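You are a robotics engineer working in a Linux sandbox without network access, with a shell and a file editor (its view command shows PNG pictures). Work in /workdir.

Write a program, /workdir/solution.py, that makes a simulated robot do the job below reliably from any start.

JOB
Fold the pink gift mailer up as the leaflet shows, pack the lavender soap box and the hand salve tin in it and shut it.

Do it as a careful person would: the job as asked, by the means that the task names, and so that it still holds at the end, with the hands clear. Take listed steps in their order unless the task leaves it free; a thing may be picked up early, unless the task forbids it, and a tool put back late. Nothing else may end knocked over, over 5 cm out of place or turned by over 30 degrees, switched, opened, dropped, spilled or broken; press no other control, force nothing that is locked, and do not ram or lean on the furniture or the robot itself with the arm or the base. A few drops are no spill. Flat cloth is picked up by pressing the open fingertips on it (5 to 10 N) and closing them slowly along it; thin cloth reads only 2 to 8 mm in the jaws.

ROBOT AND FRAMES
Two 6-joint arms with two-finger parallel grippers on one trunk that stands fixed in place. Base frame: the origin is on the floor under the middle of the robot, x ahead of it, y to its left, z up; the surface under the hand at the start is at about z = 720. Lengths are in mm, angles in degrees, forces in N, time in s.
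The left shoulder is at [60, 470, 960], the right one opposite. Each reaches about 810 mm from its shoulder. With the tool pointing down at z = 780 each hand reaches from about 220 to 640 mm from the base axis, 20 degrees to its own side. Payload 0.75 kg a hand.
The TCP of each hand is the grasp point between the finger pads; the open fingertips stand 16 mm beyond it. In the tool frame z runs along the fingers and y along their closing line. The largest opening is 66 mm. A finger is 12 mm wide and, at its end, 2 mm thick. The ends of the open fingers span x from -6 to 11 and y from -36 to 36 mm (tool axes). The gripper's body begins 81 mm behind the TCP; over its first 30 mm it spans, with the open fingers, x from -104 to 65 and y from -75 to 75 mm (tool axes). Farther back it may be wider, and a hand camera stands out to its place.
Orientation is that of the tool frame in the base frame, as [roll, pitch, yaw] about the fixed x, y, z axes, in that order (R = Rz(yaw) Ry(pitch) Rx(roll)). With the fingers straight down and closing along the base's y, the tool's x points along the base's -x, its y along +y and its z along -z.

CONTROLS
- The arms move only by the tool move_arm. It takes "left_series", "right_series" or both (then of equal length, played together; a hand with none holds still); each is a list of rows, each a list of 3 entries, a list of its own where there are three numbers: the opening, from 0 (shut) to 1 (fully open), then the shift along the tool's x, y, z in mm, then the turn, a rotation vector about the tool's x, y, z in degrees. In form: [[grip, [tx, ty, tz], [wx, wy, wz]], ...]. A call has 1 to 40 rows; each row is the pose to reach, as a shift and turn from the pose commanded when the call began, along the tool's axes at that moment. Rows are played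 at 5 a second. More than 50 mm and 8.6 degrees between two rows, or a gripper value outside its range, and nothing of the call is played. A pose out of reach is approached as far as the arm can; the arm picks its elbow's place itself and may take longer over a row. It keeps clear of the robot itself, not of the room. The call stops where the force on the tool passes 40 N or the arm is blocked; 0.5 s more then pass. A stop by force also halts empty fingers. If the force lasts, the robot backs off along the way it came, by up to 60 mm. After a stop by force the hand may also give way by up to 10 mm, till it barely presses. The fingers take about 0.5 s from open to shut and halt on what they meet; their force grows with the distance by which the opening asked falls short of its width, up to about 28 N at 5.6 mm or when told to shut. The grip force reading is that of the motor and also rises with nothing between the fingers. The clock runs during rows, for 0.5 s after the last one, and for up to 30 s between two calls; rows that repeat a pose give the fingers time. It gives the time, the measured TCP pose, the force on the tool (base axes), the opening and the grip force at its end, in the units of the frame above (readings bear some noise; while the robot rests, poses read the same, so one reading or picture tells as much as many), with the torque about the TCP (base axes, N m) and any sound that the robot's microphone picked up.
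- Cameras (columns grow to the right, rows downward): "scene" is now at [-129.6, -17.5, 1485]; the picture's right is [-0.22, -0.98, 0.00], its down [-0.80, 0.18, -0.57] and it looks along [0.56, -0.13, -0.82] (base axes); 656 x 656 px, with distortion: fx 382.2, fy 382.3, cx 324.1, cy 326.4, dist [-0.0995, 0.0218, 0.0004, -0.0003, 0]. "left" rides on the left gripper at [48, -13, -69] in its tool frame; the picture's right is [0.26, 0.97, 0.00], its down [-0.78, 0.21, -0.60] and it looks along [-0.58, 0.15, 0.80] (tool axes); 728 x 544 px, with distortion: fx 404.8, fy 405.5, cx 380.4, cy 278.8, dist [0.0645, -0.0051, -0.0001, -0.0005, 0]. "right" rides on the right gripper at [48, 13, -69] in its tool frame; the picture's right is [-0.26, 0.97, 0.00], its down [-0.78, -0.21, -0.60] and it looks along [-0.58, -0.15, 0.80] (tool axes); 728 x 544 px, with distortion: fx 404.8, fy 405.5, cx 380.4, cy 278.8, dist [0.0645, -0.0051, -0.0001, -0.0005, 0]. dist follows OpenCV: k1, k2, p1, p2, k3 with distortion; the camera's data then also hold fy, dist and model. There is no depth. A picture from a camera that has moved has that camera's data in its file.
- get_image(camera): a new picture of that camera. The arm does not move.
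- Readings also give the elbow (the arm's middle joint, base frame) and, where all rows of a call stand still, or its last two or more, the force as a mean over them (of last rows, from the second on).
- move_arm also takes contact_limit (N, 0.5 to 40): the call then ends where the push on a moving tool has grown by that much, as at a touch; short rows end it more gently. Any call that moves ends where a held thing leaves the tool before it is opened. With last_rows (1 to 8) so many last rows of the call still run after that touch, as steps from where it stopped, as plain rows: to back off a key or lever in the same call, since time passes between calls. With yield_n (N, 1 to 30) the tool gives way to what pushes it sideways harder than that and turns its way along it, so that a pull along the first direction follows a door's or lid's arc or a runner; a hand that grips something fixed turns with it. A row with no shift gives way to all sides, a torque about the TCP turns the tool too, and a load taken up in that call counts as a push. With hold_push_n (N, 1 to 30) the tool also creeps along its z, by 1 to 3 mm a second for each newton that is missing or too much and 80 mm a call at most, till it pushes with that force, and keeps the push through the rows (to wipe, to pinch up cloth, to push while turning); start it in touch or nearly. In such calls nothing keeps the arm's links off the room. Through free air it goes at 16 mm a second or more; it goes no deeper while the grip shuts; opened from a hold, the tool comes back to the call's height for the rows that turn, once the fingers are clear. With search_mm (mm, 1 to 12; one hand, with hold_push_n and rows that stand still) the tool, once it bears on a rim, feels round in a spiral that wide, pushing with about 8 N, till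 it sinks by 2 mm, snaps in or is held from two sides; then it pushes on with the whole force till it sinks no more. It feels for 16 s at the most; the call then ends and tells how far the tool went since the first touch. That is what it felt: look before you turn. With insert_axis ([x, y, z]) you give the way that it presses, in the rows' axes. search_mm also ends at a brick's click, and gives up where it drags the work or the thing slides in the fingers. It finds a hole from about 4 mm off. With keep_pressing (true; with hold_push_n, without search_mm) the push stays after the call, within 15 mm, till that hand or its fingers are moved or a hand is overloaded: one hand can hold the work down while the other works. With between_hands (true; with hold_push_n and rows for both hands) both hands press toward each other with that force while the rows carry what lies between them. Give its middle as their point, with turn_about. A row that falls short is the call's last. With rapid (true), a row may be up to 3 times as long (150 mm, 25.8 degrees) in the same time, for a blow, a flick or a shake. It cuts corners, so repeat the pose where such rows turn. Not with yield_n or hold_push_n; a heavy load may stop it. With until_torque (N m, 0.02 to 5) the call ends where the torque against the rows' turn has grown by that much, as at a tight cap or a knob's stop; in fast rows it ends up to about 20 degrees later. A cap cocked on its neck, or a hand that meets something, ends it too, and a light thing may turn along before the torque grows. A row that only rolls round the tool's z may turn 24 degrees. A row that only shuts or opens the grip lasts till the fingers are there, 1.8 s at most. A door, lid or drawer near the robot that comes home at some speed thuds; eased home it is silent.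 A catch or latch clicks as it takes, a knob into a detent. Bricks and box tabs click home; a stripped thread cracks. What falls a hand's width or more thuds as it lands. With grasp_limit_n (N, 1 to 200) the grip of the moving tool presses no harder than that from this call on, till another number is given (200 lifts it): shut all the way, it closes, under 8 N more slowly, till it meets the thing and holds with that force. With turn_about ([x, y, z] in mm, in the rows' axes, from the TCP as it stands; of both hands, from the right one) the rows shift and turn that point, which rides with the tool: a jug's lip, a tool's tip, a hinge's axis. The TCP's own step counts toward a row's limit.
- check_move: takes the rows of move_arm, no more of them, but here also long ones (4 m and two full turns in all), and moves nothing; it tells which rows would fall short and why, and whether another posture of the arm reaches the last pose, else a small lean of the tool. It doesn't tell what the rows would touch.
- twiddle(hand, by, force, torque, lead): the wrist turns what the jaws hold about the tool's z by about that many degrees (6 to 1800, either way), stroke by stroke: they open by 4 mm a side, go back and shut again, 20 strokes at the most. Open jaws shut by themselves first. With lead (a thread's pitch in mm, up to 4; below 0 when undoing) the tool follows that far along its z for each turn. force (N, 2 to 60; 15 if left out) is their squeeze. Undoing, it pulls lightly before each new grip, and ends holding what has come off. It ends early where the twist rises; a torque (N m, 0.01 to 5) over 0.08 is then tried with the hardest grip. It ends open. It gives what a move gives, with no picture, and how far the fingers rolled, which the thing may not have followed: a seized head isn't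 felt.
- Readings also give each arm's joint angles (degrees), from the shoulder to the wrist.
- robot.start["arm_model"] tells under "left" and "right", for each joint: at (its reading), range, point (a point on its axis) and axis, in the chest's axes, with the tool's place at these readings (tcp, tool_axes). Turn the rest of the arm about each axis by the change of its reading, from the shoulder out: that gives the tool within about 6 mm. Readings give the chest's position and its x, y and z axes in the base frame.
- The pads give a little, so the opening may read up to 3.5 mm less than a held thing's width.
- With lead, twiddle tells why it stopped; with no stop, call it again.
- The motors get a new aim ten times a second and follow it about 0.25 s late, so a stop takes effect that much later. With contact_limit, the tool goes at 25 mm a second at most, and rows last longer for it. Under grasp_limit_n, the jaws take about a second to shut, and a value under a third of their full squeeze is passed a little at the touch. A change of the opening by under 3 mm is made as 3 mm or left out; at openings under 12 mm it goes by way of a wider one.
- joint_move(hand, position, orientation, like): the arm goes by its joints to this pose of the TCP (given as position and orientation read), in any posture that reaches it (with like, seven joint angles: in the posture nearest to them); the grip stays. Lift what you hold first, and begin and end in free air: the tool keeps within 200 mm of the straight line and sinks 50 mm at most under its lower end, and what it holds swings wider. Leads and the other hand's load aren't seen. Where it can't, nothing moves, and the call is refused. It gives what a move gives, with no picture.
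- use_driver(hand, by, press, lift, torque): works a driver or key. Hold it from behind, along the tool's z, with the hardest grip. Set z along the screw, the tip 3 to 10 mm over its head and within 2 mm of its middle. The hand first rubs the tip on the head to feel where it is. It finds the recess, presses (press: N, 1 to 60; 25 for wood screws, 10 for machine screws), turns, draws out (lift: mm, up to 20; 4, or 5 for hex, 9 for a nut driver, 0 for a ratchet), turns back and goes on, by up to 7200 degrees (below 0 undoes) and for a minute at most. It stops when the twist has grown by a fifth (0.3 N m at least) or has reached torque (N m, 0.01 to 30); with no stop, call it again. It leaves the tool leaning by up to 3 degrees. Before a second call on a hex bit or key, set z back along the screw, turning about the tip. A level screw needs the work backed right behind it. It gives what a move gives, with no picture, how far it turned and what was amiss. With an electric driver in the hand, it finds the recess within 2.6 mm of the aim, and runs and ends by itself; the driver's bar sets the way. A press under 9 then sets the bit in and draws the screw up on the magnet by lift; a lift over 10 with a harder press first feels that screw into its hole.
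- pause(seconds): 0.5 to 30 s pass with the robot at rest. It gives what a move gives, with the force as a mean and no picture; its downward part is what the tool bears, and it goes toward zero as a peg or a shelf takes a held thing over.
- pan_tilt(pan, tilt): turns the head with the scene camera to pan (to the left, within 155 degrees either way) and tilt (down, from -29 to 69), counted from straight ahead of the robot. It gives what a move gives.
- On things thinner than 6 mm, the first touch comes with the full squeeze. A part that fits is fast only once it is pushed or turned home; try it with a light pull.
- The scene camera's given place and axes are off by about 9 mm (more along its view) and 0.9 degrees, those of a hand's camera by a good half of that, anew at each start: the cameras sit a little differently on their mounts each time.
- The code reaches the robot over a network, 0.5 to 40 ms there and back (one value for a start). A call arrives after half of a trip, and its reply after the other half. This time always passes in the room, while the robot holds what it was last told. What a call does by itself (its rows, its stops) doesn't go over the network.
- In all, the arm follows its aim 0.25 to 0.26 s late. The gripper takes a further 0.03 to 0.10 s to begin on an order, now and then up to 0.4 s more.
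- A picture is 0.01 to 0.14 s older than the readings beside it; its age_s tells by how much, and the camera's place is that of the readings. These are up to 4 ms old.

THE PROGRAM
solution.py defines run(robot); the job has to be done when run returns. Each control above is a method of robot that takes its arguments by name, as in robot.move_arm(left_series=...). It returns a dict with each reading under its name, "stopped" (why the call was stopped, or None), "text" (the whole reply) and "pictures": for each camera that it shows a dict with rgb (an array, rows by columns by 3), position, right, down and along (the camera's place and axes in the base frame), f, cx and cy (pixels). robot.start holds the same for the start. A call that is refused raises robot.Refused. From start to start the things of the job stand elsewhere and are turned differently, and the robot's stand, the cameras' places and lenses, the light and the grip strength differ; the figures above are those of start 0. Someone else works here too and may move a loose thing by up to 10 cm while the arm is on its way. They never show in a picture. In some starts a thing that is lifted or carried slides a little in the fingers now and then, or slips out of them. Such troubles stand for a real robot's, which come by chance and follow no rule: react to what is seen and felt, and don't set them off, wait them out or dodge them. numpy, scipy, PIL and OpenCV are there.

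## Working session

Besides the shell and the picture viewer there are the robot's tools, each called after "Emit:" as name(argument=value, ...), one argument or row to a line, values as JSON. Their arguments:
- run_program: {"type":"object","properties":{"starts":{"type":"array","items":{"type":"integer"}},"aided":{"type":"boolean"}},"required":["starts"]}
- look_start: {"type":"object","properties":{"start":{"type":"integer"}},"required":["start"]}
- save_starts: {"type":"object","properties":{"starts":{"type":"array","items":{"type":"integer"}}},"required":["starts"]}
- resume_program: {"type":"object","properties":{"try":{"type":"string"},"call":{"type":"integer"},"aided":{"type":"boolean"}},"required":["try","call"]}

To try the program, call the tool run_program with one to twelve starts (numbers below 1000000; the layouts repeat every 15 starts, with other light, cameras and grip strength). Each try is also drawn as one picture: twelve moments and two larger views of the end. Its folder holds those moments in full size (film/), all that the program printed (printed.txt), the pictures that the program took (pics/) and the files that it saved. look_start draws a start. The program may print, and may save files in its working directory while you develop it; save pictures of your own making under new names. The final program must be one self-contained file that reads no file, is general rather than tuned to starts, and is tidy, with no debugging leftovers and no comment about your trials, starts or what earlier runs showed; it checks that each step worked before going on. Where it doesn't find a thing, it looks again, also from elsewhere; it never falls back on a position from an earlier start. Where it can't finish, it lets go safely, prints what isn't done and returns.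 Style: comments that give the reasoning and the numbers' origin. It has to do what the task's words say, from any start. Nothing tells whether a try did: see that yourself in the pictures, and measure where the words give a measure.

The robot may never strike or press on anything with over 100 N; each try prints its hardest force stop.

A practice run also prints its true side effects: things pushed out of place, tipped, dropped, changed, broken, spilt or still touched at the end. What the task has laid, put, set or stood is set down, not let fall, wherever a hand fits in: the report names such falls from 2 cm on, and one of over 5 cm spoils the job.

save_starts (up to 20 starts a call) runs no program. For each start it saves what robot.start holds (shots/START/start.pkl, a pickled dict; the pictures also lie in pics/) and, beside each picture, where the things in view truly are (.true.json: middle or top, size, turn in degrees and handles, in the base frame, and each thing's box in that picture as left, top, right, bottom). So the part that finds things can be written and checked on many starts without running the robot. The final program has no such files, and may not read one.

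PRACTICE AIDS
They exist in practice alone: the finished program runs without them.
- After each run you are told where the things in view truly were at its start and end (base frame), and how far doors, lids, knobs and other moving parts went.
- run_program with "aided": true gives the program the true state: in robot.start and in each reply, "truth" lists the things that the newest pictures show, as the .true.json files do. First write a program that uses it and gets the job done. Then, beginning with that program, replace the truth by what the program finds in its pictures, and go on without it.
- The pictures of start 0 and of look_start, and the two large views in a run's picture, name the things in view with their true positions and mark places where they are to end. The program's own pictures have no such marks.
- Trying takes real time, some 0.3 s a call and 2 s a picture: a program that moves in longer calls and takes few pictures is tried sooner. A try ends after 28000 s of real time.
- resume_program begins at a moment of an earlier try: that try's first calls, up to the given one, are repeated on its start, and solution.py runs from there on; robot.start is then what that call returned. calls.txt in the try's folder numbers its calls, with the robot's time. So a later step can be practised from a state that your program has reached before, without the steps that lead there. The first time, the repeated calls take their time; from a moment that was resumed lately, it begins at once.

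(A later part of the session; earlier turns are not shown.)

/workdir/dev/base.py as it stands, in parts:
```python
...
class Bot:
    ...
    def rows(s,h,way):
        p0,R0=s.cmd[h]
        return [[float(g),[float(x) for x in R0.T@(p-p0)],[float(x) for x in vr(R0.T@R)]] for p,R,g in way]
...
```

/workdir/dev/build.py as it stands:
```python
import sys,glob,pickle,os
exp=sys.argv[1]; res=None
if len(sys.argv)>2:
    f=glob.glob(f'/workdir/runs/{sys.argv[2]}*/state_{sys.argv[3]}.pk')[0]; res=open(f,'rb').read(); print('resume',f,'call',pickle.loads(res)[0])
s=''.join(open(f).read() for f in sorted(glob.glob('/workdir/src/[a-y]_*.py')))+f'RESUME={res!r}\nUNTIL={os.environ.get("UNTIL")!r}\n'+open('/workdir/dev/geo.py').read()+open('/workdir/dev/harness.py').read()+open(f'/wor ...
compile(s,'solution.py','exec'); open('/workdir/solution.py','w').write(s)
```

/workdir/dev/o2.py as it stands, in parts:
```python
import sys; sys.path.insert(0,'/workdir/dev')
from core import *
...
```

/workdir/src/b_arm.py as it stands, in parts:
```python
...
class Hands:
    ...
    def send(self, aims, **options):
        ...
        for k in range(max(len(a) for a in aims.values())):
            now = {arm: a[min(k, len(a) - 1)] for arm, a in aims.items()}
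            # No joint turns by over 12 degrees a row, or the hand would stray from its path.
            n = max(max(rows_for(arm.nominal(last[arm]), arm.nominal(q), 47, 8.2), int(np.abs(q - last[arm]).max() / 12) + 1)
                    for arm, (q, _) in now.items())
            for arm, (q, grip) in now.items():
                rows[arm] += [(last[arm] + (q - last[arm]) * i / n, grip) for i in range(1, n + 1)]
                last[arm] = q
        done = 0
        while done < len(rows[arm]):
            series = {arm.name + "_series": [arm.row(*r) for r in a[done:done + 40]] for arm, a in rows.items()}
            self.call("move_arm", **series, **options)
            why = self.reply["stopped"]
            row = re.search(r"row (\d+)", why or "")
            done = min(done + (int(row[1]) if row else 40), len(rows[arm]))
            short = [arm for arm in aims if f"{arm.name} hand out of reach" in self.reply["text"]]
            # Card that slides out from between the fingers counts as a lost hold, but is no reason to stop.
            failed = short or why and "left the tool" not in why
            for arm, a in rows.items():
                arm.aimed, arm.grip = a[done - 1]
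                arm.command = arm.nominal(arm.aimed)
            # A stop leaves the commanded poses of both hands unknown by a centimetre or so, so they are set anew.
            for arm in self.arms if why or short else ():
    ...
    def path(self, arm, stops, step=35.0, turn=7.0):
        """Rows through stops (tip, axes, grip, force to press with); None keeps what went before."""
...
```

```bash
cd /workdir && cat $(ls -d runs/*/ | tail -1)log.txt | cut -c1-200
```

```text
   see [408.   35.3 -87.1] 0.94 {'back': 80, 'right outer': 45, 'right top': 50, 'right inner': 59} err [-0.7  0.7 -0. ]
   see [408.1  34.9 -87. ] 0.96 {'back': 80} err [-0.5  0.3  0.2]
[366] bent: F=88 B=78 lid=-5 tuck=-1 lfe=81 lbe=72 rO=90 rT=30 rI=78 rW=3 | off [0.4 0.5] -0.2 | r miss [ 0 -1 -1] F [ 4 -1 2] w 40 f-/right outer:0
[367] astride: rO=84 rT=34 rI=85 | off [0.4 0.7] 0.0 | r miss [ 3 -1 -5] F [-0 0 -0] w 31 f-/right outer:1 f+/right inner:0
[371] ear held: F=92 rT=33 | off [-0.5 3.7] 1.5 | l miss [ 0 -5 -1] F [-4 -4 8] w 3 f+/left front ear:-4
[375] ear held: F=90 B=92 lbe=74 rO=82 rT=32 rI=83 | off [-2. 1.6] -1.4 | l miss [-3 3 -1] F [-1 2 7] w 3 f+/left back ear:0 f-/left back ear:-0 f-/left front ear:-4
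   see [408.3  37.9 -88.6] 0.89 {'back': 90} err [-1.2  1.  -0.2]
[377] ridge: rT=35 rI=94 | off [1. 0.4] -0.0 | r miss [ 3 -1 -6] F [ 7 -1 23] w 33 f-/right outer:-0 f+/right top:-0 f+/right inner:-0
[378] curl 22: B=90 lid=-24 rO=89 rT=14 rI=134 rW=20 | off [0.9 1.4] 0.6 | r miss [-2 6 11] F [ 6 -2 9] w 30 f-/right back ear:0 f-/right front ear:0 f-/right outer:-1
MARK curlright call 378 t 890.4
   MSG 379 stopped in row 3 (right hand): the held thing left the tool; the commanded pose is now the measured one
   MSG 382 stopped in row 6 (right hand): the held thing left the tool; the commanded pose is now the measured one
[385] squeezed: lid=-6 rO=90 rT=59 rI=121 lO=2 rW=4 | off [ 2.3 -3.6] -1.4 tilt 2 z 724.0 | r miss [ 0 -2 -2] F [-4 2 -0] w 8 f-/right back ear:-1 f-/right front ear:-1 f-/right outer:-3 f-/right top:
MARK sqright call 385 t 898.9
[387] slid: rT=60 rI=119 lO=1 | off [ 3.1 -5.4] -1.6 | r miss [ 2 -4 -4] F [ 2 -2 9] w 9 f-/right back ear:0 f-/right front ear:0 f-/right outer:-1
[390] seated: F=91 lbe=73 rO=50 rT=34 rI=87 | off [ 4.3 -5.9] -1.6 | r miss [1 1 0] F [-3 4 14] w 0 f+/right inner:0 f-/right inner:0
   see [401.2  33.7 -90.2] 0.95 {'back': 80, 'right outer': 48, 'right top': 49, 'right inner': 61} err [-0.5  0.2 -0.1]
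RETRY 396 the right wall does not stand [('roll_side', 1385), ('check', 57)]
[396] failed: F=89 B=82 lfe=79 rI=78 | off [0.2 0.5] 0.1
MARK fail4 call 396 t 924.3
STOP the right wall does not stand
```

```bash
cd /workdir && python3 dev/build.py e40
```

```text
(no output)
```

Emit:
run_program(
  starts=[0,1,4,6],
  aided=true,
)

```text
start 0: the program ran to its end; ended at 808 s after 357 calls; force stops 0; side effects: none; picture: runs/092_start0/film.png
truly, at the start (base frame, mm): pink gift mailer middle [312.0, -7.0, 721.0], turned -114.0 degrees; lavender soap box middle [301.0, -417.0, 733.0], turned -76.0 degrees; pink gift mailer inside top [316.0, -9.0, 723.0], turned -114.0 degrees; hand salve tin middle [393.0, -401.0, 732.0], turned -80.0 degrees; pink gift mailer front wall middle [229.0, 29.0, 721.0], turned to 0.0 degrees (shut 90.0, open 0.0); pink gift mailer right outer wall middle [262.0, -122.0, 721.0], turned to -0.0 degrees (shut 90.0, open 0.0); pink gift mailer back wall middle [395.0, -43.0, 721.0], turned to -0.0 degrees (shut 90.0, open 0.0); pink gift mailer right wall top middle [248.0, -154.0, 721.0], turned to 0.0 degrees (shut 90.0, open 0.0); pink gift mailer right back ear middle [347.0, -149.0, 721.0], turned to 0.0 degrees (shut 90.0, open 0.0); pink gift mailer left outer wall middle [362.0, 107.0, 721.0], turned to -0.0 degrees (shut 90.0, open 0.0); pink gift mailer right inner wall middle [234.0, -185.0, 721.0], turned to 0.0 degrees (shut 90.0, open 0.0); outer shower door middle [168.0, -645.0, 944.0], slid to 0.0 (shut 0.0, open 580.0); pink gift mailer left front ear middle [276.0, 135.0, 721.0], turned to -0.0 degrees (shut 90.0, open 0.0); pink gift mailer left back ear middle [440.0, 64.0, 721.0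], turned to 0.0 degrees (shut 90.0, open 0.0); pink gift mailer left wall top middle [376.0, 139.0, 721.0], turned to 0.0 degrees (shut 90.0, open 0.0); pink gift mailer lid middle [476.0, -79.0, 721.0], turned to -0.0 degrees (shut 90.0, open 0.0)
truly, at the end (base frame, mm): pink gift mailer middle [382.0, -10.0, 721.0], turned -94.0 degrees; pink gift mailer inside top [386.0, -10.0, 723.0], turned -94.0 degrees; bamboo gift tray middle [346.0, -409.0, 725.0], turned -80.0 degrees; pink gift mailer right wall top middle [376.0, -100.0, 785.0], turned to 83.7 degrees (shut 90.0, open 0.0); pink gift mailer right outer wall middle [376.0, -103.0, 753.0], turned to 89.6 degrees (shut 90.0, open 0.0); pink gift mailer right front ear middle [343.0, -98.0, 752.0], turned to 89.5 degrees (shut 90.0, open 0.0); pink gift mailer right inner wall middle [376.0, -96.0, 754.0], turned to 95.6 degrees (shut 90.0, open 0.0); pink gift mailer right lid wing middle [377.0, -92.0, 759.0], turned to 90.8 degrees (shut 90.0, open 0.0); pink gift mailer right back ear middle [408.0, -102.0, 751.0], turned to 89.5 degrees (shut 90.0, open 0.0); pink gift mailer left wall top middle [389.0, 80.0, 785.0], turned to 85.6 degrees (shut 90.0, open 0.0); pink gift mailer left front ear middle [356.0, 82.0, 752.0], turned to 89.5 degrees (shut 90.0, open 0.0); pink gift mailer left outer wall middle [389.0, 83.0, 753.0], turned to 89.6 degrees (shut 90.0, open 0.0); pink gift mailer left inner wall middle [389.0, 76.0, 754.0], turned to 93.8 degrees (shut 90.0, open 0.0); pink gift mailer left lid wing middle [389.0, 71.0, 759.0], turned to 90.5 degrees (shut 90.0, open 0.0); pink gift mailer left back ear middle [421.0, 77.0, 751.0], turned to 89.5 degrees (shut 90.0, open 0.0); pink gift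 mailer lid middle [383.0, -10.0, 782.0], turned to 91.1 degrees (shut 90.0, open 0.0)
truly, parts that move: pink gift mailer front wall turns from 90 (shut) to 0 (open) degrees: 0 at the start, 0 to 148.3 on the way, 89.2 at the end; pink gift mailer right outer wall turns from 90 (shut) to 0 (open) degrees: -0 at the start, -0.1 to 90.7 on the way, 89.6 at the end; pink gift mailer back wall turns from 90 (shut) to 0 (open) degrees: -0 at the start, -0 to 141.6 on the way, 91.2 at the end; pink gift mailer right wall top turns from 90 (shut) to 0 (open) degrees: 0 at the start, -0.6 to 99.4 on the way, 83.7 at the end; pink gift mailer right back ear turns from 90 (shut) to 0 (open) degrees: 0 at the start, -44.1 to 155.6 on the way, 89.5 at the end; pink gift mailer left outer wall turns from 90 (shut) to 0 (open) degrees: -0 at the start, -4.2 to 90.1 on the way, 89.6 at the end; pink gift mailer right inner wall turns from 90 (shut) to 0 (open) degrees: 0 at the start, 0 to 111.3 on the way, 95.6 at the end; outer shower door slides from 0 (shut) to 580 (open) mm: 0 at the start, 0 to 0 on the way, 0 at the end

start 1: the program crashed; ended at 676 s after 306 calls; force stops 0; side effects: gift mailer left side is still touched; gift mailer left inner is still touched; picture: runs/092_start1/film.png
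truly, at the start (base frame, mm): pink gift mailer middle [300.0, -2.0, 721.0], turned -65.0 degrees; lavender soap box middle [330.0, -369.0, 733.0], turned -87.0 degrees; pink gift mailer inside top [304.0, 0.0, 723.0], turned -65.0 degrees; hand salve tin middle [423.0, -371.0, 732.0], turned -91.0 degrees; pink gift mailer front wall middle [218.0, -39.0, 721.0], turned to 0.0 degrees (shut 90.0, open 0.0); pink gift mailer back wall middle [382.0, 36.0, 721.0], turned to -0.0 degrees (shut 90.0, open 0.0); pink gift mailer right outer wall middle [352.0, -115.0, 721.0], turned to -0.0 degrees (shut 90.0, open 0.0); pink gift mailer left outer wall middle [248.0, 112.0, 721.0], turned to -0.0 degrees (shut 90.0, open 0.0); pink gift mailer right front ear middle [267.0, -144.0, 721.0], turned to -0.0 degrees (shut 90.0, open 0.0); pink gift mailer right back ear middle [429.0, -70.0, 721.0], turned to 0.0 degrees (shut 90.0, open 0.0); pink gift mailer left back ear middle [333.0, 141.0, 721.0], turned to 0.0 degrees (shut 90.0, open 0.0); pink gift mailer right wall top middle [366.0, -147.0, 721.0], turned to 0.0 degrees (shut 90.0, open 0.0); pink gift mailer left wall top middle [233.0, 144.0, 721.0], turned to 0.0 degrees (shut 90.0, open 0.0); pink gift mailer lid middle [463.0, 73.0, 721.0], turned to -0.0 degrees (shut 90.0, open 0.0); pink gift mailer right inner wall middle [381.0, -178.0, 721.0], turned to 0.0 degrees (shut 90.0, open 0.0); pink gift mailer left inner wall middle [219.0, 175.0, 721.0], turned to 0.0 degrees (shut 90.0, open 0.0)
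truly, at the end (base frame, mm): pink gift mailer middle [409.0, 17.0, 722.0], turned -92.0 degrees; lavender soap box middle [330.0, -369.0, 733.0], turned -87.0 degrees; pink gift mailer inside top [413.0, 17.0, 723.0], turned -92.0 degrees; hand salve tin middle [423.0, -371.0, 732.0], turned -91.0 degrees; pink gift mailer left inner wall middle [412.0, 104.0, 755.0], turned to 98.8 degrees (shut 90.0, open 0.0); pink gift mailer left outer wall middle [412.0, 111.0, 753.0], turned to 89.7 degrees (shut 90.0, open 0.0); pink gift mailer left wall top middle [412.0, 107.0, 785.0], turned to 81.1 degrees (shut 90.0, open 0.0); pink gift mailer left back ear middle [445.0, 107.0, 752.0], turned to 89.5 degrees (shut 90.0, open 0.0); pink gift mailer left lid wing middle [473.0, 121.0, 843.0], turned to 0.0 degrees (shut 90.0, open 0.0); pink gift mailer back wall middle [469.0, 16.0, 753.0], turned to 89.0 degrees (shut 90.0, open 0.0); pink gift mailer front wall middle [350.0, 19.0, 753.0], turned to 89.1 degrees (shut 90.0, open 0.0); pink gift mailer lid middle [471.0, 16.0, 842.0], turned to -0.3 degrees (shut 90.0, open 0.0); pink gift mailer right inner wall middle [407.0, -69.0, 755.0], turned to 98.9 degrees (shut 90.0, open 0.0); pink gift mailer right wall top middle [407.0, -73.0, 785.0], turned to 80.4 degrees (shut 90.0, open 0.0); pink gift mailer right back ear middle [440.0, -74.0, 752.0], turned to 89.5 degrees (shut 90.0, open 0.0); pink gift mailer right outer wall middle [406.0, -76.0, 753.0], turned to 89.6 degrees (shut 90.0, open 0.0)
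truly, parts that move: pink gift mailer front wall turns from 90 (shut) to 0 (open) degrees: 0 at the start, 0 to 148.8 on the way, 89.1 at the end; pink gift mailer back wall turns from 90 (shut) to 0 (open) degrees: -0 at the start, -0 to 141.1 on the way, 89 at the end; pink gift mailer right outer wall turns from 90 (shut) to 0 (open) degrees: -0 at the start, -0.1 to 91 on the way, 89.6 at the end; pink gift mailer left outer wall turns from 90 (shut) to 0 (open) degrees: -0 at the start, -2.6 to 89.7 on the way, 89.7 at the end; pink gift mailer right front ear turns from 90 (shut) to 0 (open) degrees: -0 at the start, -29.2 to 160.3 on the way, 89.5 at the end; pink gift mailer right back ear turns from 90 (shut) to 0 (open) degrees: 0 at the start, -44.1 to 155.4 on the way, 89.5 at the end; pink gift mailer left back ear turns from 90 (shut) to 0 (open) degrees: 0 at the start, -10.4 to 159.4 on the way, 89.5 at the end; pink gift mailer right wall top turns from 90 (shut) to 0 (open) degrees: 0 at the start, 0 to 93.8 on the way, 80.4 at the end
RETRY 124 the fingers slid over the card's edge
RETRY 149 the fingers slid over the card's edge
Traceback (most recent call last):
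  File "solution.py", line 1842, in run
    t=attempt(j,*step)
  File "solution.py", line 1670, in attempt
    return step(*arguments)
  File "solution.py", line 1381, in roll_side
    self.close_side(arm)
    ~~~~~~~~~~~~~~~^^^^^
  File "solution.py", line 1331, in close_side
    self.go(arm, *[self.curl(arm, *g) for g in ((14, 46, 0), (7, 42, 0), (0, 38, 0))], step=3)
    ~~~~~~~^^^^^^^^^^^^^^^^^^^^^^^^^^^^^^^^^^^^^^^^^^^^^^^^^^^^^^^^^^^^^^^^^^^^^^^^^^^^^^^^^^^
  File "solution.py", line 324, in go
    self.play({arm: self.path(arm, stops, step, turn)}, **options)
    ~~~~~~~~~^^^^^^^^^^^^^^^^^^^^^^^^^^^^^^^^^^^^^^^^^^^^^^^^^^^^^
  File "solution.py", line 306, in play
    self.send(aims, **options)
    ~~~~~~~~~^^^^^^^^^^^^^^^^^
  File "solution.py", line 279, in send
    while done < len(rows[arm]):
                     ~~~~^^^^^
KeyError: <<run_path>.Arm object at 0x7f4f547be0d0>

start 4: the program crashed; ended at 625 s after 281 calls; force stops 0; side effects: gift mailer left side is still touched; gift mailer left inner is still touched; picture: runs/092_start4/film.png
truly, at the start (base frame, mm): pink gift mailer middle [343.0, -14.0, 721.0], turned -122.0 degrees; lavender soap box middle [310.0, -356.0, 733.0], turned -87.0 degrees; pink gift mailer inside top [346.0, -16.0, 723.0], turned -122.0 degrees; hand salve tin middle [403.0, -357.0, 732.0], turned -91.0 degrees; pink gift mailer back wall middle [419.0, -63.0, 721.0], turned to -0.0 degrees (shut 90.0, open 0.0); pink gift mailer front wall middle [266.0, 34.0, 721.0], turned to 0.0 degrees (shut 90.0, open 0.0); pink gift mailer left outer wall middle [409.0, 92.0, 721.0], turned to -0.0 degrees (shut 90.0, open 0.0); pink gift mailer left back ear middle [480.0, 37.0, 721.0], turned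 to 0.0 degrees (shut 90.0, open 0.0); pink gift mailer left front ear middle [329.0, 131.0, 721.0], turned to -0.0 degrees (shut 90.0, open 0.0); pink gift mailer left wall top middle [428.0, 121.0, 721.0], turned to 0.0 degrees (shut 90.0, open 0.0); pink gift mailer right outer wall middle [276.0, -120.0, 721.0], turned to -0.0 degrees (shut 90.0, open 0.0); pink gift mailer right back ear middle [356.0, -160.0, 721.0], turned to 0.0 degrees (shut 90.0, open 0.0); pink gift mailer left inner wall middle [446.0, 150.0, 721.0], turned to 0.0 degrees (shut 90.0, open 0.0); pink gift mailer lid middle [495.0, -110.0, 721.0], turned to -0.0 degrees (shut 90.0, open 0.0); pink gift mailer right wall top middle [258.0, -150.0, 721.0], turned to 0.0 degrees (shut 90.0, open 0.0); pink gift mailer left lid wing middle [551.0, -21.0, 721.0], turned to 0.0 degrees (shut 90.0, open 0.0)
truly, at the end (base frame, mm): pink gift mailer middle [408.0, 10.0, 724.0], turned -91.0 degrees; lavender soap box middle [310.0, -356.0, 733.0], turned -87.0 degrees; pink gift mailer inside top [412.0, 9.0, 725.0], turned -91.0 degrees; hand salve tin middle [403.0, -357.0, 732.0], turned -91.0 degrees; pink gift mailer left inner wall middle [409.0, 95.0, 760.0], turned to 109.2 degrees (shut 90.0, open 0.0); pink gift mailer left outer wall middle [410.0, 102.0, 757.0], turned to 89.9 degrees (shut 90.0, open 0.0); pink gift mailer left wall top middle [410.0, 98.0, 790.0], turned to 69.3 degrees (shut 90.0, open 0.0); pink gift mailer left back ear middle [443.0, 98.0, 756.0], turned to 89.6 degrees (shut 90.0, open 0.0); pink gift mailer left front ear middle [376.0, 100.0, 756.0], turned to 89.6 degrees (shut 90.0, open 0.0); pink gift mailer left lid wing middle [473.0, 111.0, 847.0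], turned to 0.0 degrees (shut 90.0, open 0.0); pink gift mailer back wall middle [468.0, 8.0, 755.0], turned to 88.3 degrees (shut 90.0, open 0.0); pink gift mailer front wall middle [348.0, 10.0, 755.0], turned to 89.2 degrees (shut 90.0, open 0.0); pink gift mailer lid middle [471.0, 6.0, 844.0], turned to -0.4 degrees (shut 90.0, open 0.0); pink gift mailer right inner wall middle [406.0, -78.0, 754.0], turned to 92.5 degrees (shut 90.0, open 0.0); pink gift mailer right wall top middle [406.0, -82.0, 785.0], turned to 86.9 degrees (shut 90.0, open 0.0); pink gift mailer right outer wall middle [406.0, -85.0, 753.0], turned to 89.6 degrees (shut 90.0, open 0.0)
truly, parts that move: pink gift mailer back wall turns from 90 (shut) to 0 (open) degrees: -0 at the start, -0 to 141.1 on the way, 88.3 at the end; pink gift mailer front wall turns from 90 (shut) to 0 (open) degrees: 0 at the start, 0 to 148.8 on the way, 89.2 at the end; pink gift mailer left outer wall turns from 90 (shut) to 0 (open) degrees: -0 at the start, -2.5 to 89.9 on the way, 89.9 at the end; pink gift mailer left back ear turns from 90 (shut) to 0 (open) degrees: 0 at the start, -10.6 to 160.5 on the way, 89.6 at the end; pink gift mailer left front ear turns from 90 (shut) to 0 (open) degrees: -0 at the start, -29.3 to 160 on the way, 89.6 at the end; pink gift mailer left wall top turns from 90 (shut) to 0 (open) degrees: 0 at the start, -0.5 to 98.6 on the way, 69.3 at the end; pink gift mailer right outer wall turns from 90 (shut) to 0 (open) degrees: -0 at the start, -0.1 to 90.5 on the way, 89.6 at the end; pink gift mailer right back ear turns from 90 (shut) to 0 (open) degrees: 0 at the start, -46.2 to 156.7 on the way, 89.5 at the end
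RETRY 124 the fingers slid over the card's edge
Traceback (most recent call last):
  File "solution.py", line 1842, in run
    t=attempt(j,*step)
  File "solution.py", line 1670, in attempt
    return step(*arguments)
  File "solution.py", line 1381, in roll_side
    self.close_side(arm)
    ~~~~~~~~~~~~~~~^^^^^
  File "solution.py", line 1331, in close_side
    self.go(arm, *[self.curl(arm, *g) for g in ((14, 46, 0), (7, 42, 0), (0, 38, 0))], step=3)
    ~~~~~~~^^^^^^^^^^^^^^^^^^^^^^^^^^^^^^^^^^^^^^^^^^^^^^^^^^^^^^^^^^^^^^^^^^^^^^^^^^^^^^^^^^^
  File "solution.py", line 324, in go
    self.play({arm: self.path(arm, stops, step, turn)}, **options)
    ~~~~~~~~~^^^^^^^^^^^^^^^^^^^^^^^^^^^^^^^^^^^^^^^^^^^^^^^^^^^^^
  File "solution.py", line 306, in play
    self.send(aims, **options)
    ~~~~~~~~~^^^^^^^^^^^^^^^^^
  File "solution.py", line 279, in send
    while done < len(rows[arm]):
                     ~~~~^^^^^
KeyError: <<run_path>.Arm object at 0x7f44a40060d0>

start 6: the program crashed; ended at 587 s after 259 calls; force stops 0; side effects: gift mailer left side is still touched; gift mailer left inner is still touched; picture: runs/092_start6/film.png
truly, at the start (base frame, mm): pink gift mailer middle [354.0, 16.0, 721.0], turned -121.0 degrees; lavender soap box middle [346.0, -347.0, 733.0], turned -63.0 degrees; pink gift mailer inside top [358.0, 14.0, 723.0], turned -121.0 degrees; hand salve tin middle [431.0, -310.0, 732.0], turned -67.0 degrees; pink gift mailer back wall middle [432.0, -31.0, 721.0], turned to -0.0 degrees (shut 90.0, open 0.0); pink gift mailer front wall middle [277.0, 62.0, 721.0], turned to 0.0 degrees (shut 90.0, open 0.0); pink gift mailer right outer wall middle [290.0, -91.0, 721.0], turned to -0.0 degrees (shut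 90.0, open 0.0); pink gift mailer left outer wall middle [419.0, 123.0, 721.0], turned to -0.0 degrees (shut 90.0, open 0.0); bamboo gift tray middle [387.0, -329.0, 725.0], turned -67.0 degrees; pink gift mailer right back ear middle [371.0, -130.0, 721.0], turned to 0.0 degrees (shut 90.0, open 0.0); pink gift mailer right front ear middle [218.0, -38.0, 721.0], turned to -0.0 degrees (shut 90.0, open 0.0); pink gift mailer left back ear middle [491.0, 69.0, 721.0], turned to 0.0 degrees (shut 90.0, open 0.0); pink gift mailer left front ear middle [338.0, 161.0, 721.0], turned to -0.0 degrees (shut 90.0, open 0.0); pink gift mailer right wall top middle [272.0, -121.0, 721.0], turned to 0.0 degrees (shut 90.0, open 0.0); pink gift mailer left wall top middle [437.0, 153.0, 721.0], turned to 0.0 degrees (shut 90.0, open 0.0); pink gift mailer lid middle [508.0, -77.0, 721.0], turned to -0.0 degrees (shut 90.0, open 0.0)
truly, at the end (base frame, mm): pink gift mailer middle [408.0, 9.0, 725.0], turned -91.0 degrees; lavender soap box middle [346.0, -347.0, 733.0], turned -63.0 degrees; pink gift mailer inside top [412.0, 9.0, 726.0], turned -91.0 degrees; hand salve tin middle [431.0, -310.0, 732.0], turned -67.0 degrees; pink gift mailer left inner wall middle [409.0, 96.0, 760.0], turned to 99.9 degrees (shut 90.0, open 0.0); pink gift mailer left outer wall middle [409.0, 102.0, 758.0], turned to 89.7 degrees (shut 90.0, open 0.0); pink gift mailer left wall top middle [410.0, 98.0, 790.0], turned to 80.4 degrees (shut 90.0, open 0.0); pink gift mailer left front ear middle [376.0, 99.0, 758.0], turned to 89.5 degrees (shut 90.0, open 0.0); pink gift mailer left back ear middle [443.0, 98.0, 757.0], turned to 89.5 degrees (shut 90.0, open 0.0); pink gift mailer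 left lid wing middle [472.0, 111.0, 848.0], turned to 0.0 degrees (shut 90.0, open 0.0); pink gift mailer front wall middle [348.0, 10.0, 756.0], turned to 89.1 degrees (shut 90.0, open 0.0); pink gift mailer back wall middle [467.0, 8.0, 756.0], turned to 88.8 degrees (shut 90.0, open 0.0); pink gift mailer lid middle [470.0, 6.0, 845.0], turned to -0.2 degrees (shut 90.0, open 0.0); pink gift mailer right inner wall middle [406.0, -78.0, 755.0], turned to 91.8 degrees (shut 90.0, open 0.0); pink gift mailer right wall top middle [406.0, -82.0, 786.0], turned to 87.5 degrees (shut 90.0, open 0.0); pink gift mailer right back ear middle [440.0, -82.0, 753.0], turned to 89.5 degrees (shut 90.0, open 0.0)
truly, parts that move: pink gift mailer back wall turns from 90 (shut) to 0 (open) degrees: -0 at the start, -0 to 141.9 on the way, 88.8 at the end; pink gift mailer front wall turns from 90 (shut) to 0 (open) degrees: 0 at the start, 0 to 148.7 on the way, 89.1 at the end; pink gift mailer right outer wall turns from 90 (shut) to 0 (open) degrees: -0 at the start, -0.1 to 90.7 on the way, 89.6 at the end; pink gift mailer left outer wall turns from 90 (shut) to 0 (open) degrees: -0 at the start, -6.8 to 90.1 on the way, 89.7 at the end; pink gift mailer right back ear turns from 90 (shut) to 0 (open) degrees: 0 at the start, -45.4 to 157.7 on the way, 89.5 at the end; pink gift mailer right front ear turns from 90 (shut) to 0 (open) degrees: -0 at the start, -28.9 to 162 on the way, 89.8 at the end; pink gift mailer left back ear turns from 90 (shut) to 0 (open) degrees: 0 at the start, -12.2 to 160.8 on the way, 89.5 at the end; pink gift mailer left front ear turns from 90 (shut) to 0 (open) degrees: -0 at the start, -28.9 to 160.2 on the way, 89.5 at the end
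Traceback (most recent call last):
  File "solution.py", line 1842, in run
    t=attempt(j,*step)
  File "solution.py", line 1670, in attempt
    return step(*arguments)
  File "solution.py", line 1381, in roll_side
    self.close_side(arm)
    ~~~~~~~~~~~~~~~^^^^^
  File "solution.py", line 1331, in close_side
    self.go(arm, *[self.curl(arm, *g) for g in ((14, 46, 0), (7, 42, 0), (0, 38, 0))], step=3)
    ~~~~~~~^^^^^^^^^^^^^^^^^^^^^^^^^^^^^^^^^^^^^^^^^^^^^^^^^^^^^^^^^^^^^^^^^^^^^^^^^^^^^^^^^^^
  File "solution.py", line 324, in go
    self.play({arm: self.path(arm, stops, step, turn)}, **options)
    ~~~~~~~~~^^^^^^^^^^^^^^^^^^^^^^^^^^^^^^^^^^^^^^^^^^^^^^^^^^^^^
  File "solution.py", line 306, in play
    self.send(aims, **options)
    ~~~~~~~~~^^^^^^^^^^^^^^^^^
  File "solution.py", line 279, in send
    while done < len(rows[arm]):
                     ~~~~^^^^^
KeyError: <<run_path>.Arm object at 0x7f73db40a0d0>
```

```bash
cd /workdir && python3 - <<'E'
import sys; sys.path.insert(0,'/workdir/dev'); from ed import sub
sub('b_arm.py','''        done = 0
        while done < len(rows[arm]):''','''        done, count = 0, max(map(len, rows.values()))
        while done < count:''')
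sub('b_arm.py','else 40), len(rows[arm]))','else 40), count)')
E
for s in 0 1 4 6; do echo == $s; grep -E "nip|tilted|RETRY" runs/092_start$s/log.txt | cut -c1-150; done
```

```text
== 0
   nip heel 0.1 slant 0.2
[66] nipped: rbe=1 | off [-0. -0.6] -0.0 | r miss [ 1 -0 -0] F [-1 1 12] w 65 f+/back:0 f-/right back ear:-2
[67] tilted: rbe=38 | off [-0. -0.6] -0.0 | r miss [ 0 -0 -1] F [ 5 -2 14] w 61 f+/back:-0 f-/right back ear:-2
   nip heel -0.1 slant 0.1
[119] nipped: B=80 rO=0 | off [-1.5 0.6] 0.1 | r miss [1 1 0] F [ 0 -0 12] w 66 f+/floor:-0 f-/front:-2
[120] tilted: F=35 | off [-1.5 0.6] 0.2 | r miss [ 2 1 -1] F [ 4 -6 17] w 63 f+/floor:-0 f-/front:-2
   nip heel -0.0 slant 0.2
[175] nipped: | off [-1.7 -0.5] -0.2 | r miss [ 1 0 -0] F [ 0 -0 14] w 65 f-/right top:-0 f+/right inner:-0 f+/table:1
[176] tilted: rfe=84 rT=11 rI=23 | off [-1.7 -0.5] -0.2 | r miss [ 1 0 -0] F [ 4 -3 15] w 64 f-/right back ear:-4 f-/right front ear:-6 f-/right top:-
   nip heel 0.6 slant -0.0
[233] nipped: | off [-1.7 0.6] 0.1 | l miss [-2 -1 -0] F [-2 -2 12] w 66 f+/left outer:0 f+/left top:0 f-/left inner:-2
[234] tilted: lfe=83 lbe=78 lT=14 lI=20 | off [-1.7 0.6] 0.1 | l miss [-1 -1 0] F [-6 -4 17] w 65 f+/left back ear:-6 f+/left front ear:-7 f+/left out
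== 1
   nip heel -0.4 slant 0.3
[68] nipped: rbe=1 | off [-0. 0.] -0.2 | r miss [ 1 -0 -0] F [-0 2 11] w 65 f+/back:-0 f-/right back ear:-2 f-/table:1
[69] tilted: rbe=37 | off [-0. 0.] -0.2 | r miss [ 1 0 -1] F [ 6 -2 15] w 58 f+/back:0 f-/right back ear:-2
   nip heel -0.5 slant -0.2
[121] nipped: B=78 | off [-0.1 2. ] -0.1 | r miss [1 1 0] F [ 0 -0 12] w 65 f+/floor:-0 f-/front:-2 f-/table:0
[122] tilted: F=0 | off [0. 2.] -0.1 | r miss [ 2 7 -4] F [-1 -0 12] w 51 f+/floor:-0
RETRY 124 the fingers slid over the card's edge [('raise_front', 1153), ('nip', 1046), ('check', 57)]
   nip heel -0.5 slant 0.1
[146] nipped: F=1 | off [0.2 0.3] -0.1 | r miss [1 1 0] F [-1 1 12] w 66 f+/floor:-0 f-/front:-3 f-/table:1
[147] tilted: F=6 | off [0.2 0.3] -0.1 | r miss [ 2 7 -4] F [-1 1 8] w 47 f+/floor:-0
RETRY 149 the fingers slid over the card's edge [('raise_front', 1153), ('nip', 1046), ('check', 57)]
   nip heel -0.2 slant -0.3
[171] nipped: F=6 | off [0.3 0.7] -0.3 | r miss [ 1 1 -0] F [-1 1 12] w 65 f+/floor:-1 f-/front:-2 f-/table:0
[172] tilted: F=40 | off [0.2 0.6] -0.3 | r miss [ 2 1 -1] F [ 3 -5 16] w 63 f+/floor:0 f-/front:-3
   nip heel -0.3 slant -0.1
[227] nipped: | off [-0.4 -0.4] -0.3 | r miss [-0 -1 -0] F [-0 1 12] w 66 f-/right outer:-1 f-/right top:-1 f+/right inner:-2 f+/table:0
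[228] tilted: rfe=84 rT=13 rI=20 | off [-0.4 -0.4] -0.3 | r miss [-1 -1 -0] F [ 3 -3 15] w 64 f-/right back ear:-5 f-/right front ear:-7 f-/right oute
   nip heel 0.2 slant -0.2
[285] nipped: rO=90 | off [-0.8 0.7] -0.3 | l miss [-2 1 -0] F [-1 1 12] w 66 f+/left outer:-0 f+/left top:-0 f-/left inner:-1 f-/table:1
[286] tilted: lbe=78 lT=12 lI=22 | off [-0.8 0.7] -0.3 | l miss [-2 1 0] F [-4 -2 17] w 64 f+/left back ear:-5 f+/left front ear:-6 f+/left outer:0 f+
== 4
   nip heel -0.3 slant -0.0
[68] nipped: rbe=1 | off [-0.5 0. ] 0.2 | r miss [ 1 -0 0] F [ 1 1 11] w 66 f+/back:-0 f-/right back ear:-0 f-/table:1
[69] tilted: rbe=37 | off [-0.5 0. ] 0.2 | r miss [ 1 -1 -1] F [ 6 -2 15] w 60 f+/back:-0 f-/right back ear:-1
   nip heel -0.1 slant -0.1
[121] nipped: F=1 B=80 | off [1.1 0.5] 0.2 | r miss [-0 -0 -0] F [ 0 -0 12] w 66 f+/floor:-0 f-/front:-2 f-/table:0
[122] tilted: F=8 | off [1.1 0.5] 0.2 | r miss [ 1 6 -4] F [-1 -0 10] w 48 f+/floor:-1
RETRY 124 the fingers slid over the card's edge [('raise_front', 1153), ('nip', 1046), ('check', 57)]
   nip heel 0.1 slant -0.2
[146] nipped: F=7 | off [1.3 0.6] 0.0 | r miss [ 1 0 -0] F [ 1 -0 12] w 66 f+/floor:-0 f-/front:-1 f-/table:1
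[147] tilted: F=42 | off [1.1 0.6] 0.0 | r miss [ 1 1 -1] F [ 5 -6 16] w 63 f+/floor:-0 f-/front:-2
   nip heel -0.4 slant 0.2
[202] nipped: | off [0.8 0.6] -0.1 | r miss [ 1 -1 0] F [ 2 -2 14] w 66 f-/right outer:-0 f-/right top:-0 f+/right inner:-2 f+/table:1
[203] tilted: rT=11 rI=22 | off [0.8 0.6] -0.1 | r miss [ 1 -1 -0] F [ 4 -3 17] w 64 f-/right back ear:-4 f-/right front ear:-8 f-/right outer:-0 f-/r
   nip heel 0.0 slant 0.2
[260] nipped: lI=1 | off [1.7 0.2] 0.1 | l miss [-0 -1 -0] F [-0 1 14] w 66 f+/left outer:-0 f+/left top:-0 f-/left inner:-0
[261] tilted: lfe=81 lbe=77 lT=11 lI=23 | off [1.7 0.2] 0.1 | l miss [-0 -0 -0] F [-2 0 17] w 63 f+/left back ear:-4 f+/left front ear:-6 f+/left oute
== 6
   nip heel 0.3 slant 0.3
[68] nipped: rbe=2 | off [ 0.1 -0.4] -0.0 | r miss [ 2 -0 0] F [ 2 -0 13] w 64 f+/back:0 f-/right back ear:-2
[69] tilted: rbe=38 | off [ 0.1 -0.4] -0.0 | r miss [ 0 -0 -1] F [ 5 -2 16] w 61 f+/back:-0 f-/right back ear:-2
   nip heel 0.4 slant 0.1
[121] nipped: B=79 rfe=1 | off [0.5 1.8] -0.0 | r miss [2 1 0] F [ 2 -0 12] w 66 f+/floor:1 f-/front:-1
[122] tilted: F=35 | off [0.6 1.8] -0.1 | r miss [ 2 1 -0] F [ 5 -6 18] w 64 f+/floor:0 f-/front:-2
   nip heel 0.4 slant -0.2
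[182] nipped: | off [ 0.3 -0.2] -0.3 | r miss [ 1 -0 0] F [ 1 1 11] w 65 f-/right outer:0 f-/right top:0 f+/right inner:-2
[183] tilted: rT=10 rI=23 | off [ 0.3 -0.2] -0.3 | r miss [ 0 -0 -0] F [ 4 -3 16] w 64 f-/right back ear:-5 f-/right front ear:-7 f-/right outer:-0 f-
   nip heel -0.2 slant 0.0
[238] nipped: lO=-0 | off [-0. 0.3] -0.5 | l miss [-2 0 0] F [ 0 2 13] w 66 f+/left outer:0 f+/left top:-0 f-/left inner:-1 f-/table:1
[239] tilted: lfe=82 lbe=78 lT=11 lI=23 | off [-0. 0.7] -0.5 | l miss [-1 1 0] F [-5 -3 16] w 63 f+/left back ear:-5 f+/left front ear:-6 f+/left oute
```

```bash
cd /workdir && for s in 0 1 4 6; do echo == $s; grep -E "bent|astride|ridge|curl 22|squeezed|slid|seated|MSG" runs/092_start$s/log.txt | cut -c1-130; done
```

```text
== 0
[191] bent: rfe=92 rbe=97 rO=90 rT=59 rI=28 | off [-2.2 -0.2] 0.1 | r miss [-1 -3 -1] F [ 2 1 10] w 32 f+/right inner:1
[192] astride: rfe=92 rT=56 rI=22 | off [-2.2 -0.2] 0.1 | r miss [-2 -3 -1] F [1 0 3] w 31 f+/right inner:1
[202] ridge: F=91 rO=88 rT=98 rI=23 | off [-0.9 -0.2] -0.1 | r miss [ 1 -3 -7] F [ 2 1 19] w 32 f+/right top:-2 f+/right inner:-2
[203] curl 22: rO=90 rT=99 rI=58 | off [-1.1 -0.2] -0.1 | r miss [0 3 3] F [ 2 -0 3] w 27 f+/right inner:-0
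[205] squeezed: lfe=84 rO=89 rT=79 rI=90 lO=2 | off [ 1.4 -3.2] -0.8 tilt 3 z 726.0 | r miss [-2 -1 2] F [-4 2 -2] w 17 f-/right o
[207] squeezed again: lfe=81 lbe=72 rO=90 rT=69 rI=111 lO=1 | off [ 2.8 -3.2] -0.1 tilt 1 z 723.0 | r miss [ 4 0 -3] F [-4 2 -4] w
   MSG 209 heard: click, click
[209] slid: lfe=80 rT=80 rI=100 | off [ 3.1 -4.5] -0.5 | r miss [ 4 -0 -2] F [ 3 -2 10] w 9 f-/right outer:1 f+/right top:1 f+/rig
[212] seated: rT=83 rI=96 | off [ 3.1 -4.5] -0.5 | r miss [ 1 0 -0] F [-2 3 12] w 0 f+/right top:0 f-/right top:-0 f+/right inner:
[245] bent: F=89 B=87 lfe=89 lbe=89 lO=88 lT=79 lI=23 | off [-0.5 0.5] -0.1 | l miss [ 0 -4 -4] F [-3 1 8] w 31 f+/left outer:0 f-
[246] astride: lI=20 | off [-0.5 0.5] -0.1 | l miss [ 0 -4 -5] F [-1 -1 1] w 31 f+/left outer:-0 f-/left inner:0
[250] ridge: lT=98 lI=24 | off [-1.1 -0.7] -0.0 | l miss [ 0 -5 -6] F [-3 -1 18] w 33 f+/left outer:-0 f-/left inner:1
[251] curl 22: lO=90 lI=57 | off [2.5 3.4] -0.7 | l miss [3 0 2] F [-1 -2 3] w 28 f+/left outer:-0 f-/left inner:0
[253] squeezed: lT=76 lI=104 | off [-0.3 4.2] -0.2 tilt 0 z 729.0 | l miss [0 0 3] F [ 2 1 -2] w 8 f+/left outer:-1 f+/left top:0 
   MSG 255 heard: click, click
[255] slid: B=89 lT=80 lI=100 | off [-3. 3.1] 0.2 | l miss [-3 -1 -0] F [-2 -2 10] w 9 f+/left outer:-0 f-/left inner:0
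[258] seated: lT=85 lI=94 | off [-2.5 3.2] 0.4 | l miss [-0 -1 -0] F [ 2 3 13] w 0 f+/left top:0 f-/left top:0 f+/left inner:-0 f-
[314] right wing squeezed: B=90 lid=1 rW=172 | off [-0.9 -0.1] 0.1 tilt 2 z 723.0 | r miss [ 3 0 -0] F [ 6 -5 4] w 6 f+/lid:-0 f+/
[325] left wing squeezed: lid=-0 lW=172 | off [-2.2 2. ] -0.4 | l miss [-2 1 1] F [-6 -5 4] w 7 f+/lid:-0 f-/left wing:-1
== 1
RETRY 124 the fingers slid over the card's edge [('raise_front', 1153), ('nip', 1046), ('check', 57)]
RETRY 149 the fingers slid over the card's edge [('raise_front', 1153), ('nip', 1046), ('check', 57)]
[243] bent: rfe=95 rbe=99 rO=91 rT=60 rI=23 | off [-0.7 0.1] -0.1 | r miss [-3 -3 -1] F [1 1 9] w 32 f-/right outer:-1 f+/right in
[244] astride: rI=21 | off [-0.7 0.1] -0.1 | r miss [-3 -3 -2] F [ 2 -1 4] w 31 f-/right outer:-1 f+/right inner:-1
[254] ridge: rO=89 rT=76 rI=16 | off [0.3 0.1] 0.1 | r miss [ 0 -2 -1] F [12 -6 28] w 33 f-/right outer:-0 f+/right inner:-1
[255] curl 22: F=91 lfe=83 rT=94 rI=63 | off [ 0.3 -0.3] -0.1 | r miss [0 1 1] F [ 2 -1 2] w 28 f-/right outer:-0 f+/right inner:-
   MSG 256 stopped in row 9 (right hand): the held thing left the tool; the commanded pose is now the measured one
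[259] squeezed: rT=75 rI=105 | off [ 1. -2.2] -0.6 | r miss [ 1 -2 -1] F [-4 3 -3] w 9 f-/right outer:-1 f-/right top:1 f+/right i
   MSG 261 heard: click, click
[261] slid: rT=80 rI=100 | off [ 1.4 -3.3] -0.8 | r miss [ 1 -2 -3] F [-1 -1 8] w 9 f-/right outer:-0 f+/right inner:0
[264] seated: | off [ 1.6 -3.2] -0.8 | r miss [ 0 0 -1] F [-4 4 13] w 0 f+/right outer:1 f-/right outer:0 f+/right top:-1 f-/right
[297] bent: F=89 lfe=89 lbe=89 lO=89 lT=76 lI=24 | off [1.1 1.7] -0.4 | l miss [ 1 -3 -4] F [-2 2 7] w 31 f+/left outer:1 f-/left 
[298] astride: lI=20 | off [1.1 1.7] -0.4 | l miss [ 0 -3 -4] F [-2 -1 2] w 31 f+/left outer:1 f-/left inner:0
[302] ridge: lT=98 lI=24 | off [-0.1 -0.4] -0.2 | l miss [ 0 -5 -8] F [-3 -1 19] w 33 f-/left top:-1 f-/left inner:-1
[303] curl 22: lI=59 | off [1.4 1.7] -0.0 | l miss [ 1 -0 1] F [-2 -1 1] w 28 f+/left outer:1 f-/left inner:0
   MSG 304 stopped in row 9 (left hand): the held thing left the tool; the commanded pose is now the measured one
   MSG 305 joint_move ['heard: click, click']
== 4
RETRY 124 the fingers slid over the card's edge [('raise_front', 1153), ('nip', 1046), ('check', 57)]
[218] bent: rbe=98 rO=90 rT=60 rI=26 | off [0.4 0.6] 0.4 | r miss [-1 -3 -1] F [ 3 1 10] w 32 f-/right outer:-0 f+/right inner:-0
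[219] astride: rI=22 | off [0.4 0.6] 0.4 | r miss [-2 -3 -1] F [ 1 -2 4] w 31 f-/right outer:0 f+/right inner:-0
[229] ridge: rO=88 rT=98 rI=23 | off [1.5 0.6] -0.0 | r miss [ 0 -4 -8] F [ 2 0 19] w 33 f-/right front ear:-1 f-/right outer:0 f+
[230] curl 22: rO=90 rT=99 rI=58 | off [1.2 0.4] -0.3 | r miss [1 4 2] F [ 3 -1 4] w 27 f-/right front ear:-3 f-/right outer:-0 f+
   MSG 231 heard: click, click
   MSG 231 stopped in row 9 (right hand): the held thing left the tool; the commanded pose is now the measured one
[234] squeezed: lbe=72 rT=81 rI=99 | off [ 4. -1.6] -0.3 tilt 1 z 723.0 | r miss [3 1 0] F [-3 2 0] w 8 f-/right front ear:-5 f-/r
[236] slid: | off [ 4.1 -2.6] -0.8 | r miss [ 4 -0 -4] F [ 1 -1 9] w 9 f-/right front ear:-3 f-/right outer:-0 f+/right inner:0
[239] seated: rT=86 rI=93 | off [ 4.1 -2.6] -0.9 | r miss [ 1 -0 -1] F [-2 4 14] w 0 f+/right top:0 f-/right top:-0 f+/right inner
[272] bent: F=89 B=88 lfe=89 lbe=89 lO=88 lT=65 lI=24 | off [3.7 2.2] 0.0 | l miss [ 2 -4 -2] F [-1 3 8] w 31 f-/left inner:0
[273] astride: lT=66 lI=21 | off [3.7 2. ] 0.0 | l miss [ 2 -4 -2] F [-0 -1 3] w 31 f-/left inner:1
[277] ridge: lT=99 lI=24 | off [1.2 0.5] 0.2 | l miss [ 2 -5 -9] F [-5 -2 19] w 34 f+/left outer:1 f-/left top:-1 f-/left inner:-1
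[278] curl 22: lI=58 | off [3.2 3.5] 0.2 | l miss [ 2 -0 2] F [-2 -1 2] w 28 f-/left inner:-1
   MSG 279 stopped in row 9 (left hand): the held thing left the tool; the commanded pose is now the measured one
== 6
[198] bent: B=75 rfe=92 rbe=99 rO=90 rT=62 rI=25 | off [-0. 0.2] 0.2 | r miss [-1 -3 -1] F [ 3 1 11] w 32 f-/right outer:-0 f+/rig
[199] astride: rfe=93 rT=58 rI=19 | off [-0. 0.2] 0.2 | r miss [-2 -3 -0] F [1 1 3] w 31 f-/right outer:0 f+/right inner:0
[209] ridge: rO=88 rT=98 rI=23 | off [1. 0.1] 0.1 | r miss [ 0 -3 -6] F [ 4 -1 19] w 32 f-/right outer:-0 f+/right top:0 f+/right 
[210] curl 22: rO=90 rI=57 | off [0.2 0.3] 0.3 | r miss [0 3 3] F [ 2 -0 3] w 28 f-/right outer:0 f+/right inner:0
[212] squeezed: rT=72 rI=108 lO=2 | off [ 2.4 -1.7] -0.3 tilt 1 z 724.0 | r miss [ 1 -0 0] F [-3 1 -3] w 8 f-/right outer:-1 f-/ri
   MSG 214 heard: click, click
[214] slid: rT=81 rI=99 | off [ 2.2 -3.5] -0.6 | r miss [ 3 -2 -2] F [ 2 -1 9] w 9 f-/right outer:0 f+/right inner:-0
[217] seated: rT=88 rI=92 | off [ 2.4 -3.5] -0.5 | r miss [-1 -2 -1] F [-1 0 16] w 0 f-/right outer:1 f+/right top:0 f-/right top:
[250] bent: F=89 lfe=89 lbe=89 lO=89 lT=68 lI=24 | off [1.4 1.4] -0.6 | l miss [ 1 -3 -3] F [-2 2 8] w 31 f+/left outer:1 f-/left 
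[251] astride: lO=90 lT=66 lI=19 | off [1.4 1.4] -0.6 | l miss [ 2 -3 -3] F [-1 -1 3] w 31 f-/left inner:0
[255] ridge: lO=89 lT=98 lI=24 | off [-0.1 0. ] -0.1 | l miss [ 1 -4 -8] F [-6 -3 23] w 33 f-/left top:-1 f-/left inner:-1
[256] curl 22: lO=90 lI=57 | off [4.1 5.2] -1.1 | l miss [3 1 3] F [-2 0 3] w 27 f+/left outer:0 f-/left inner:-1
   MSG 257 heard: click, click
   MSG 257 stopped in row 9 (left hand): the held thing left the tool; the commanded pose is now the measured one
```

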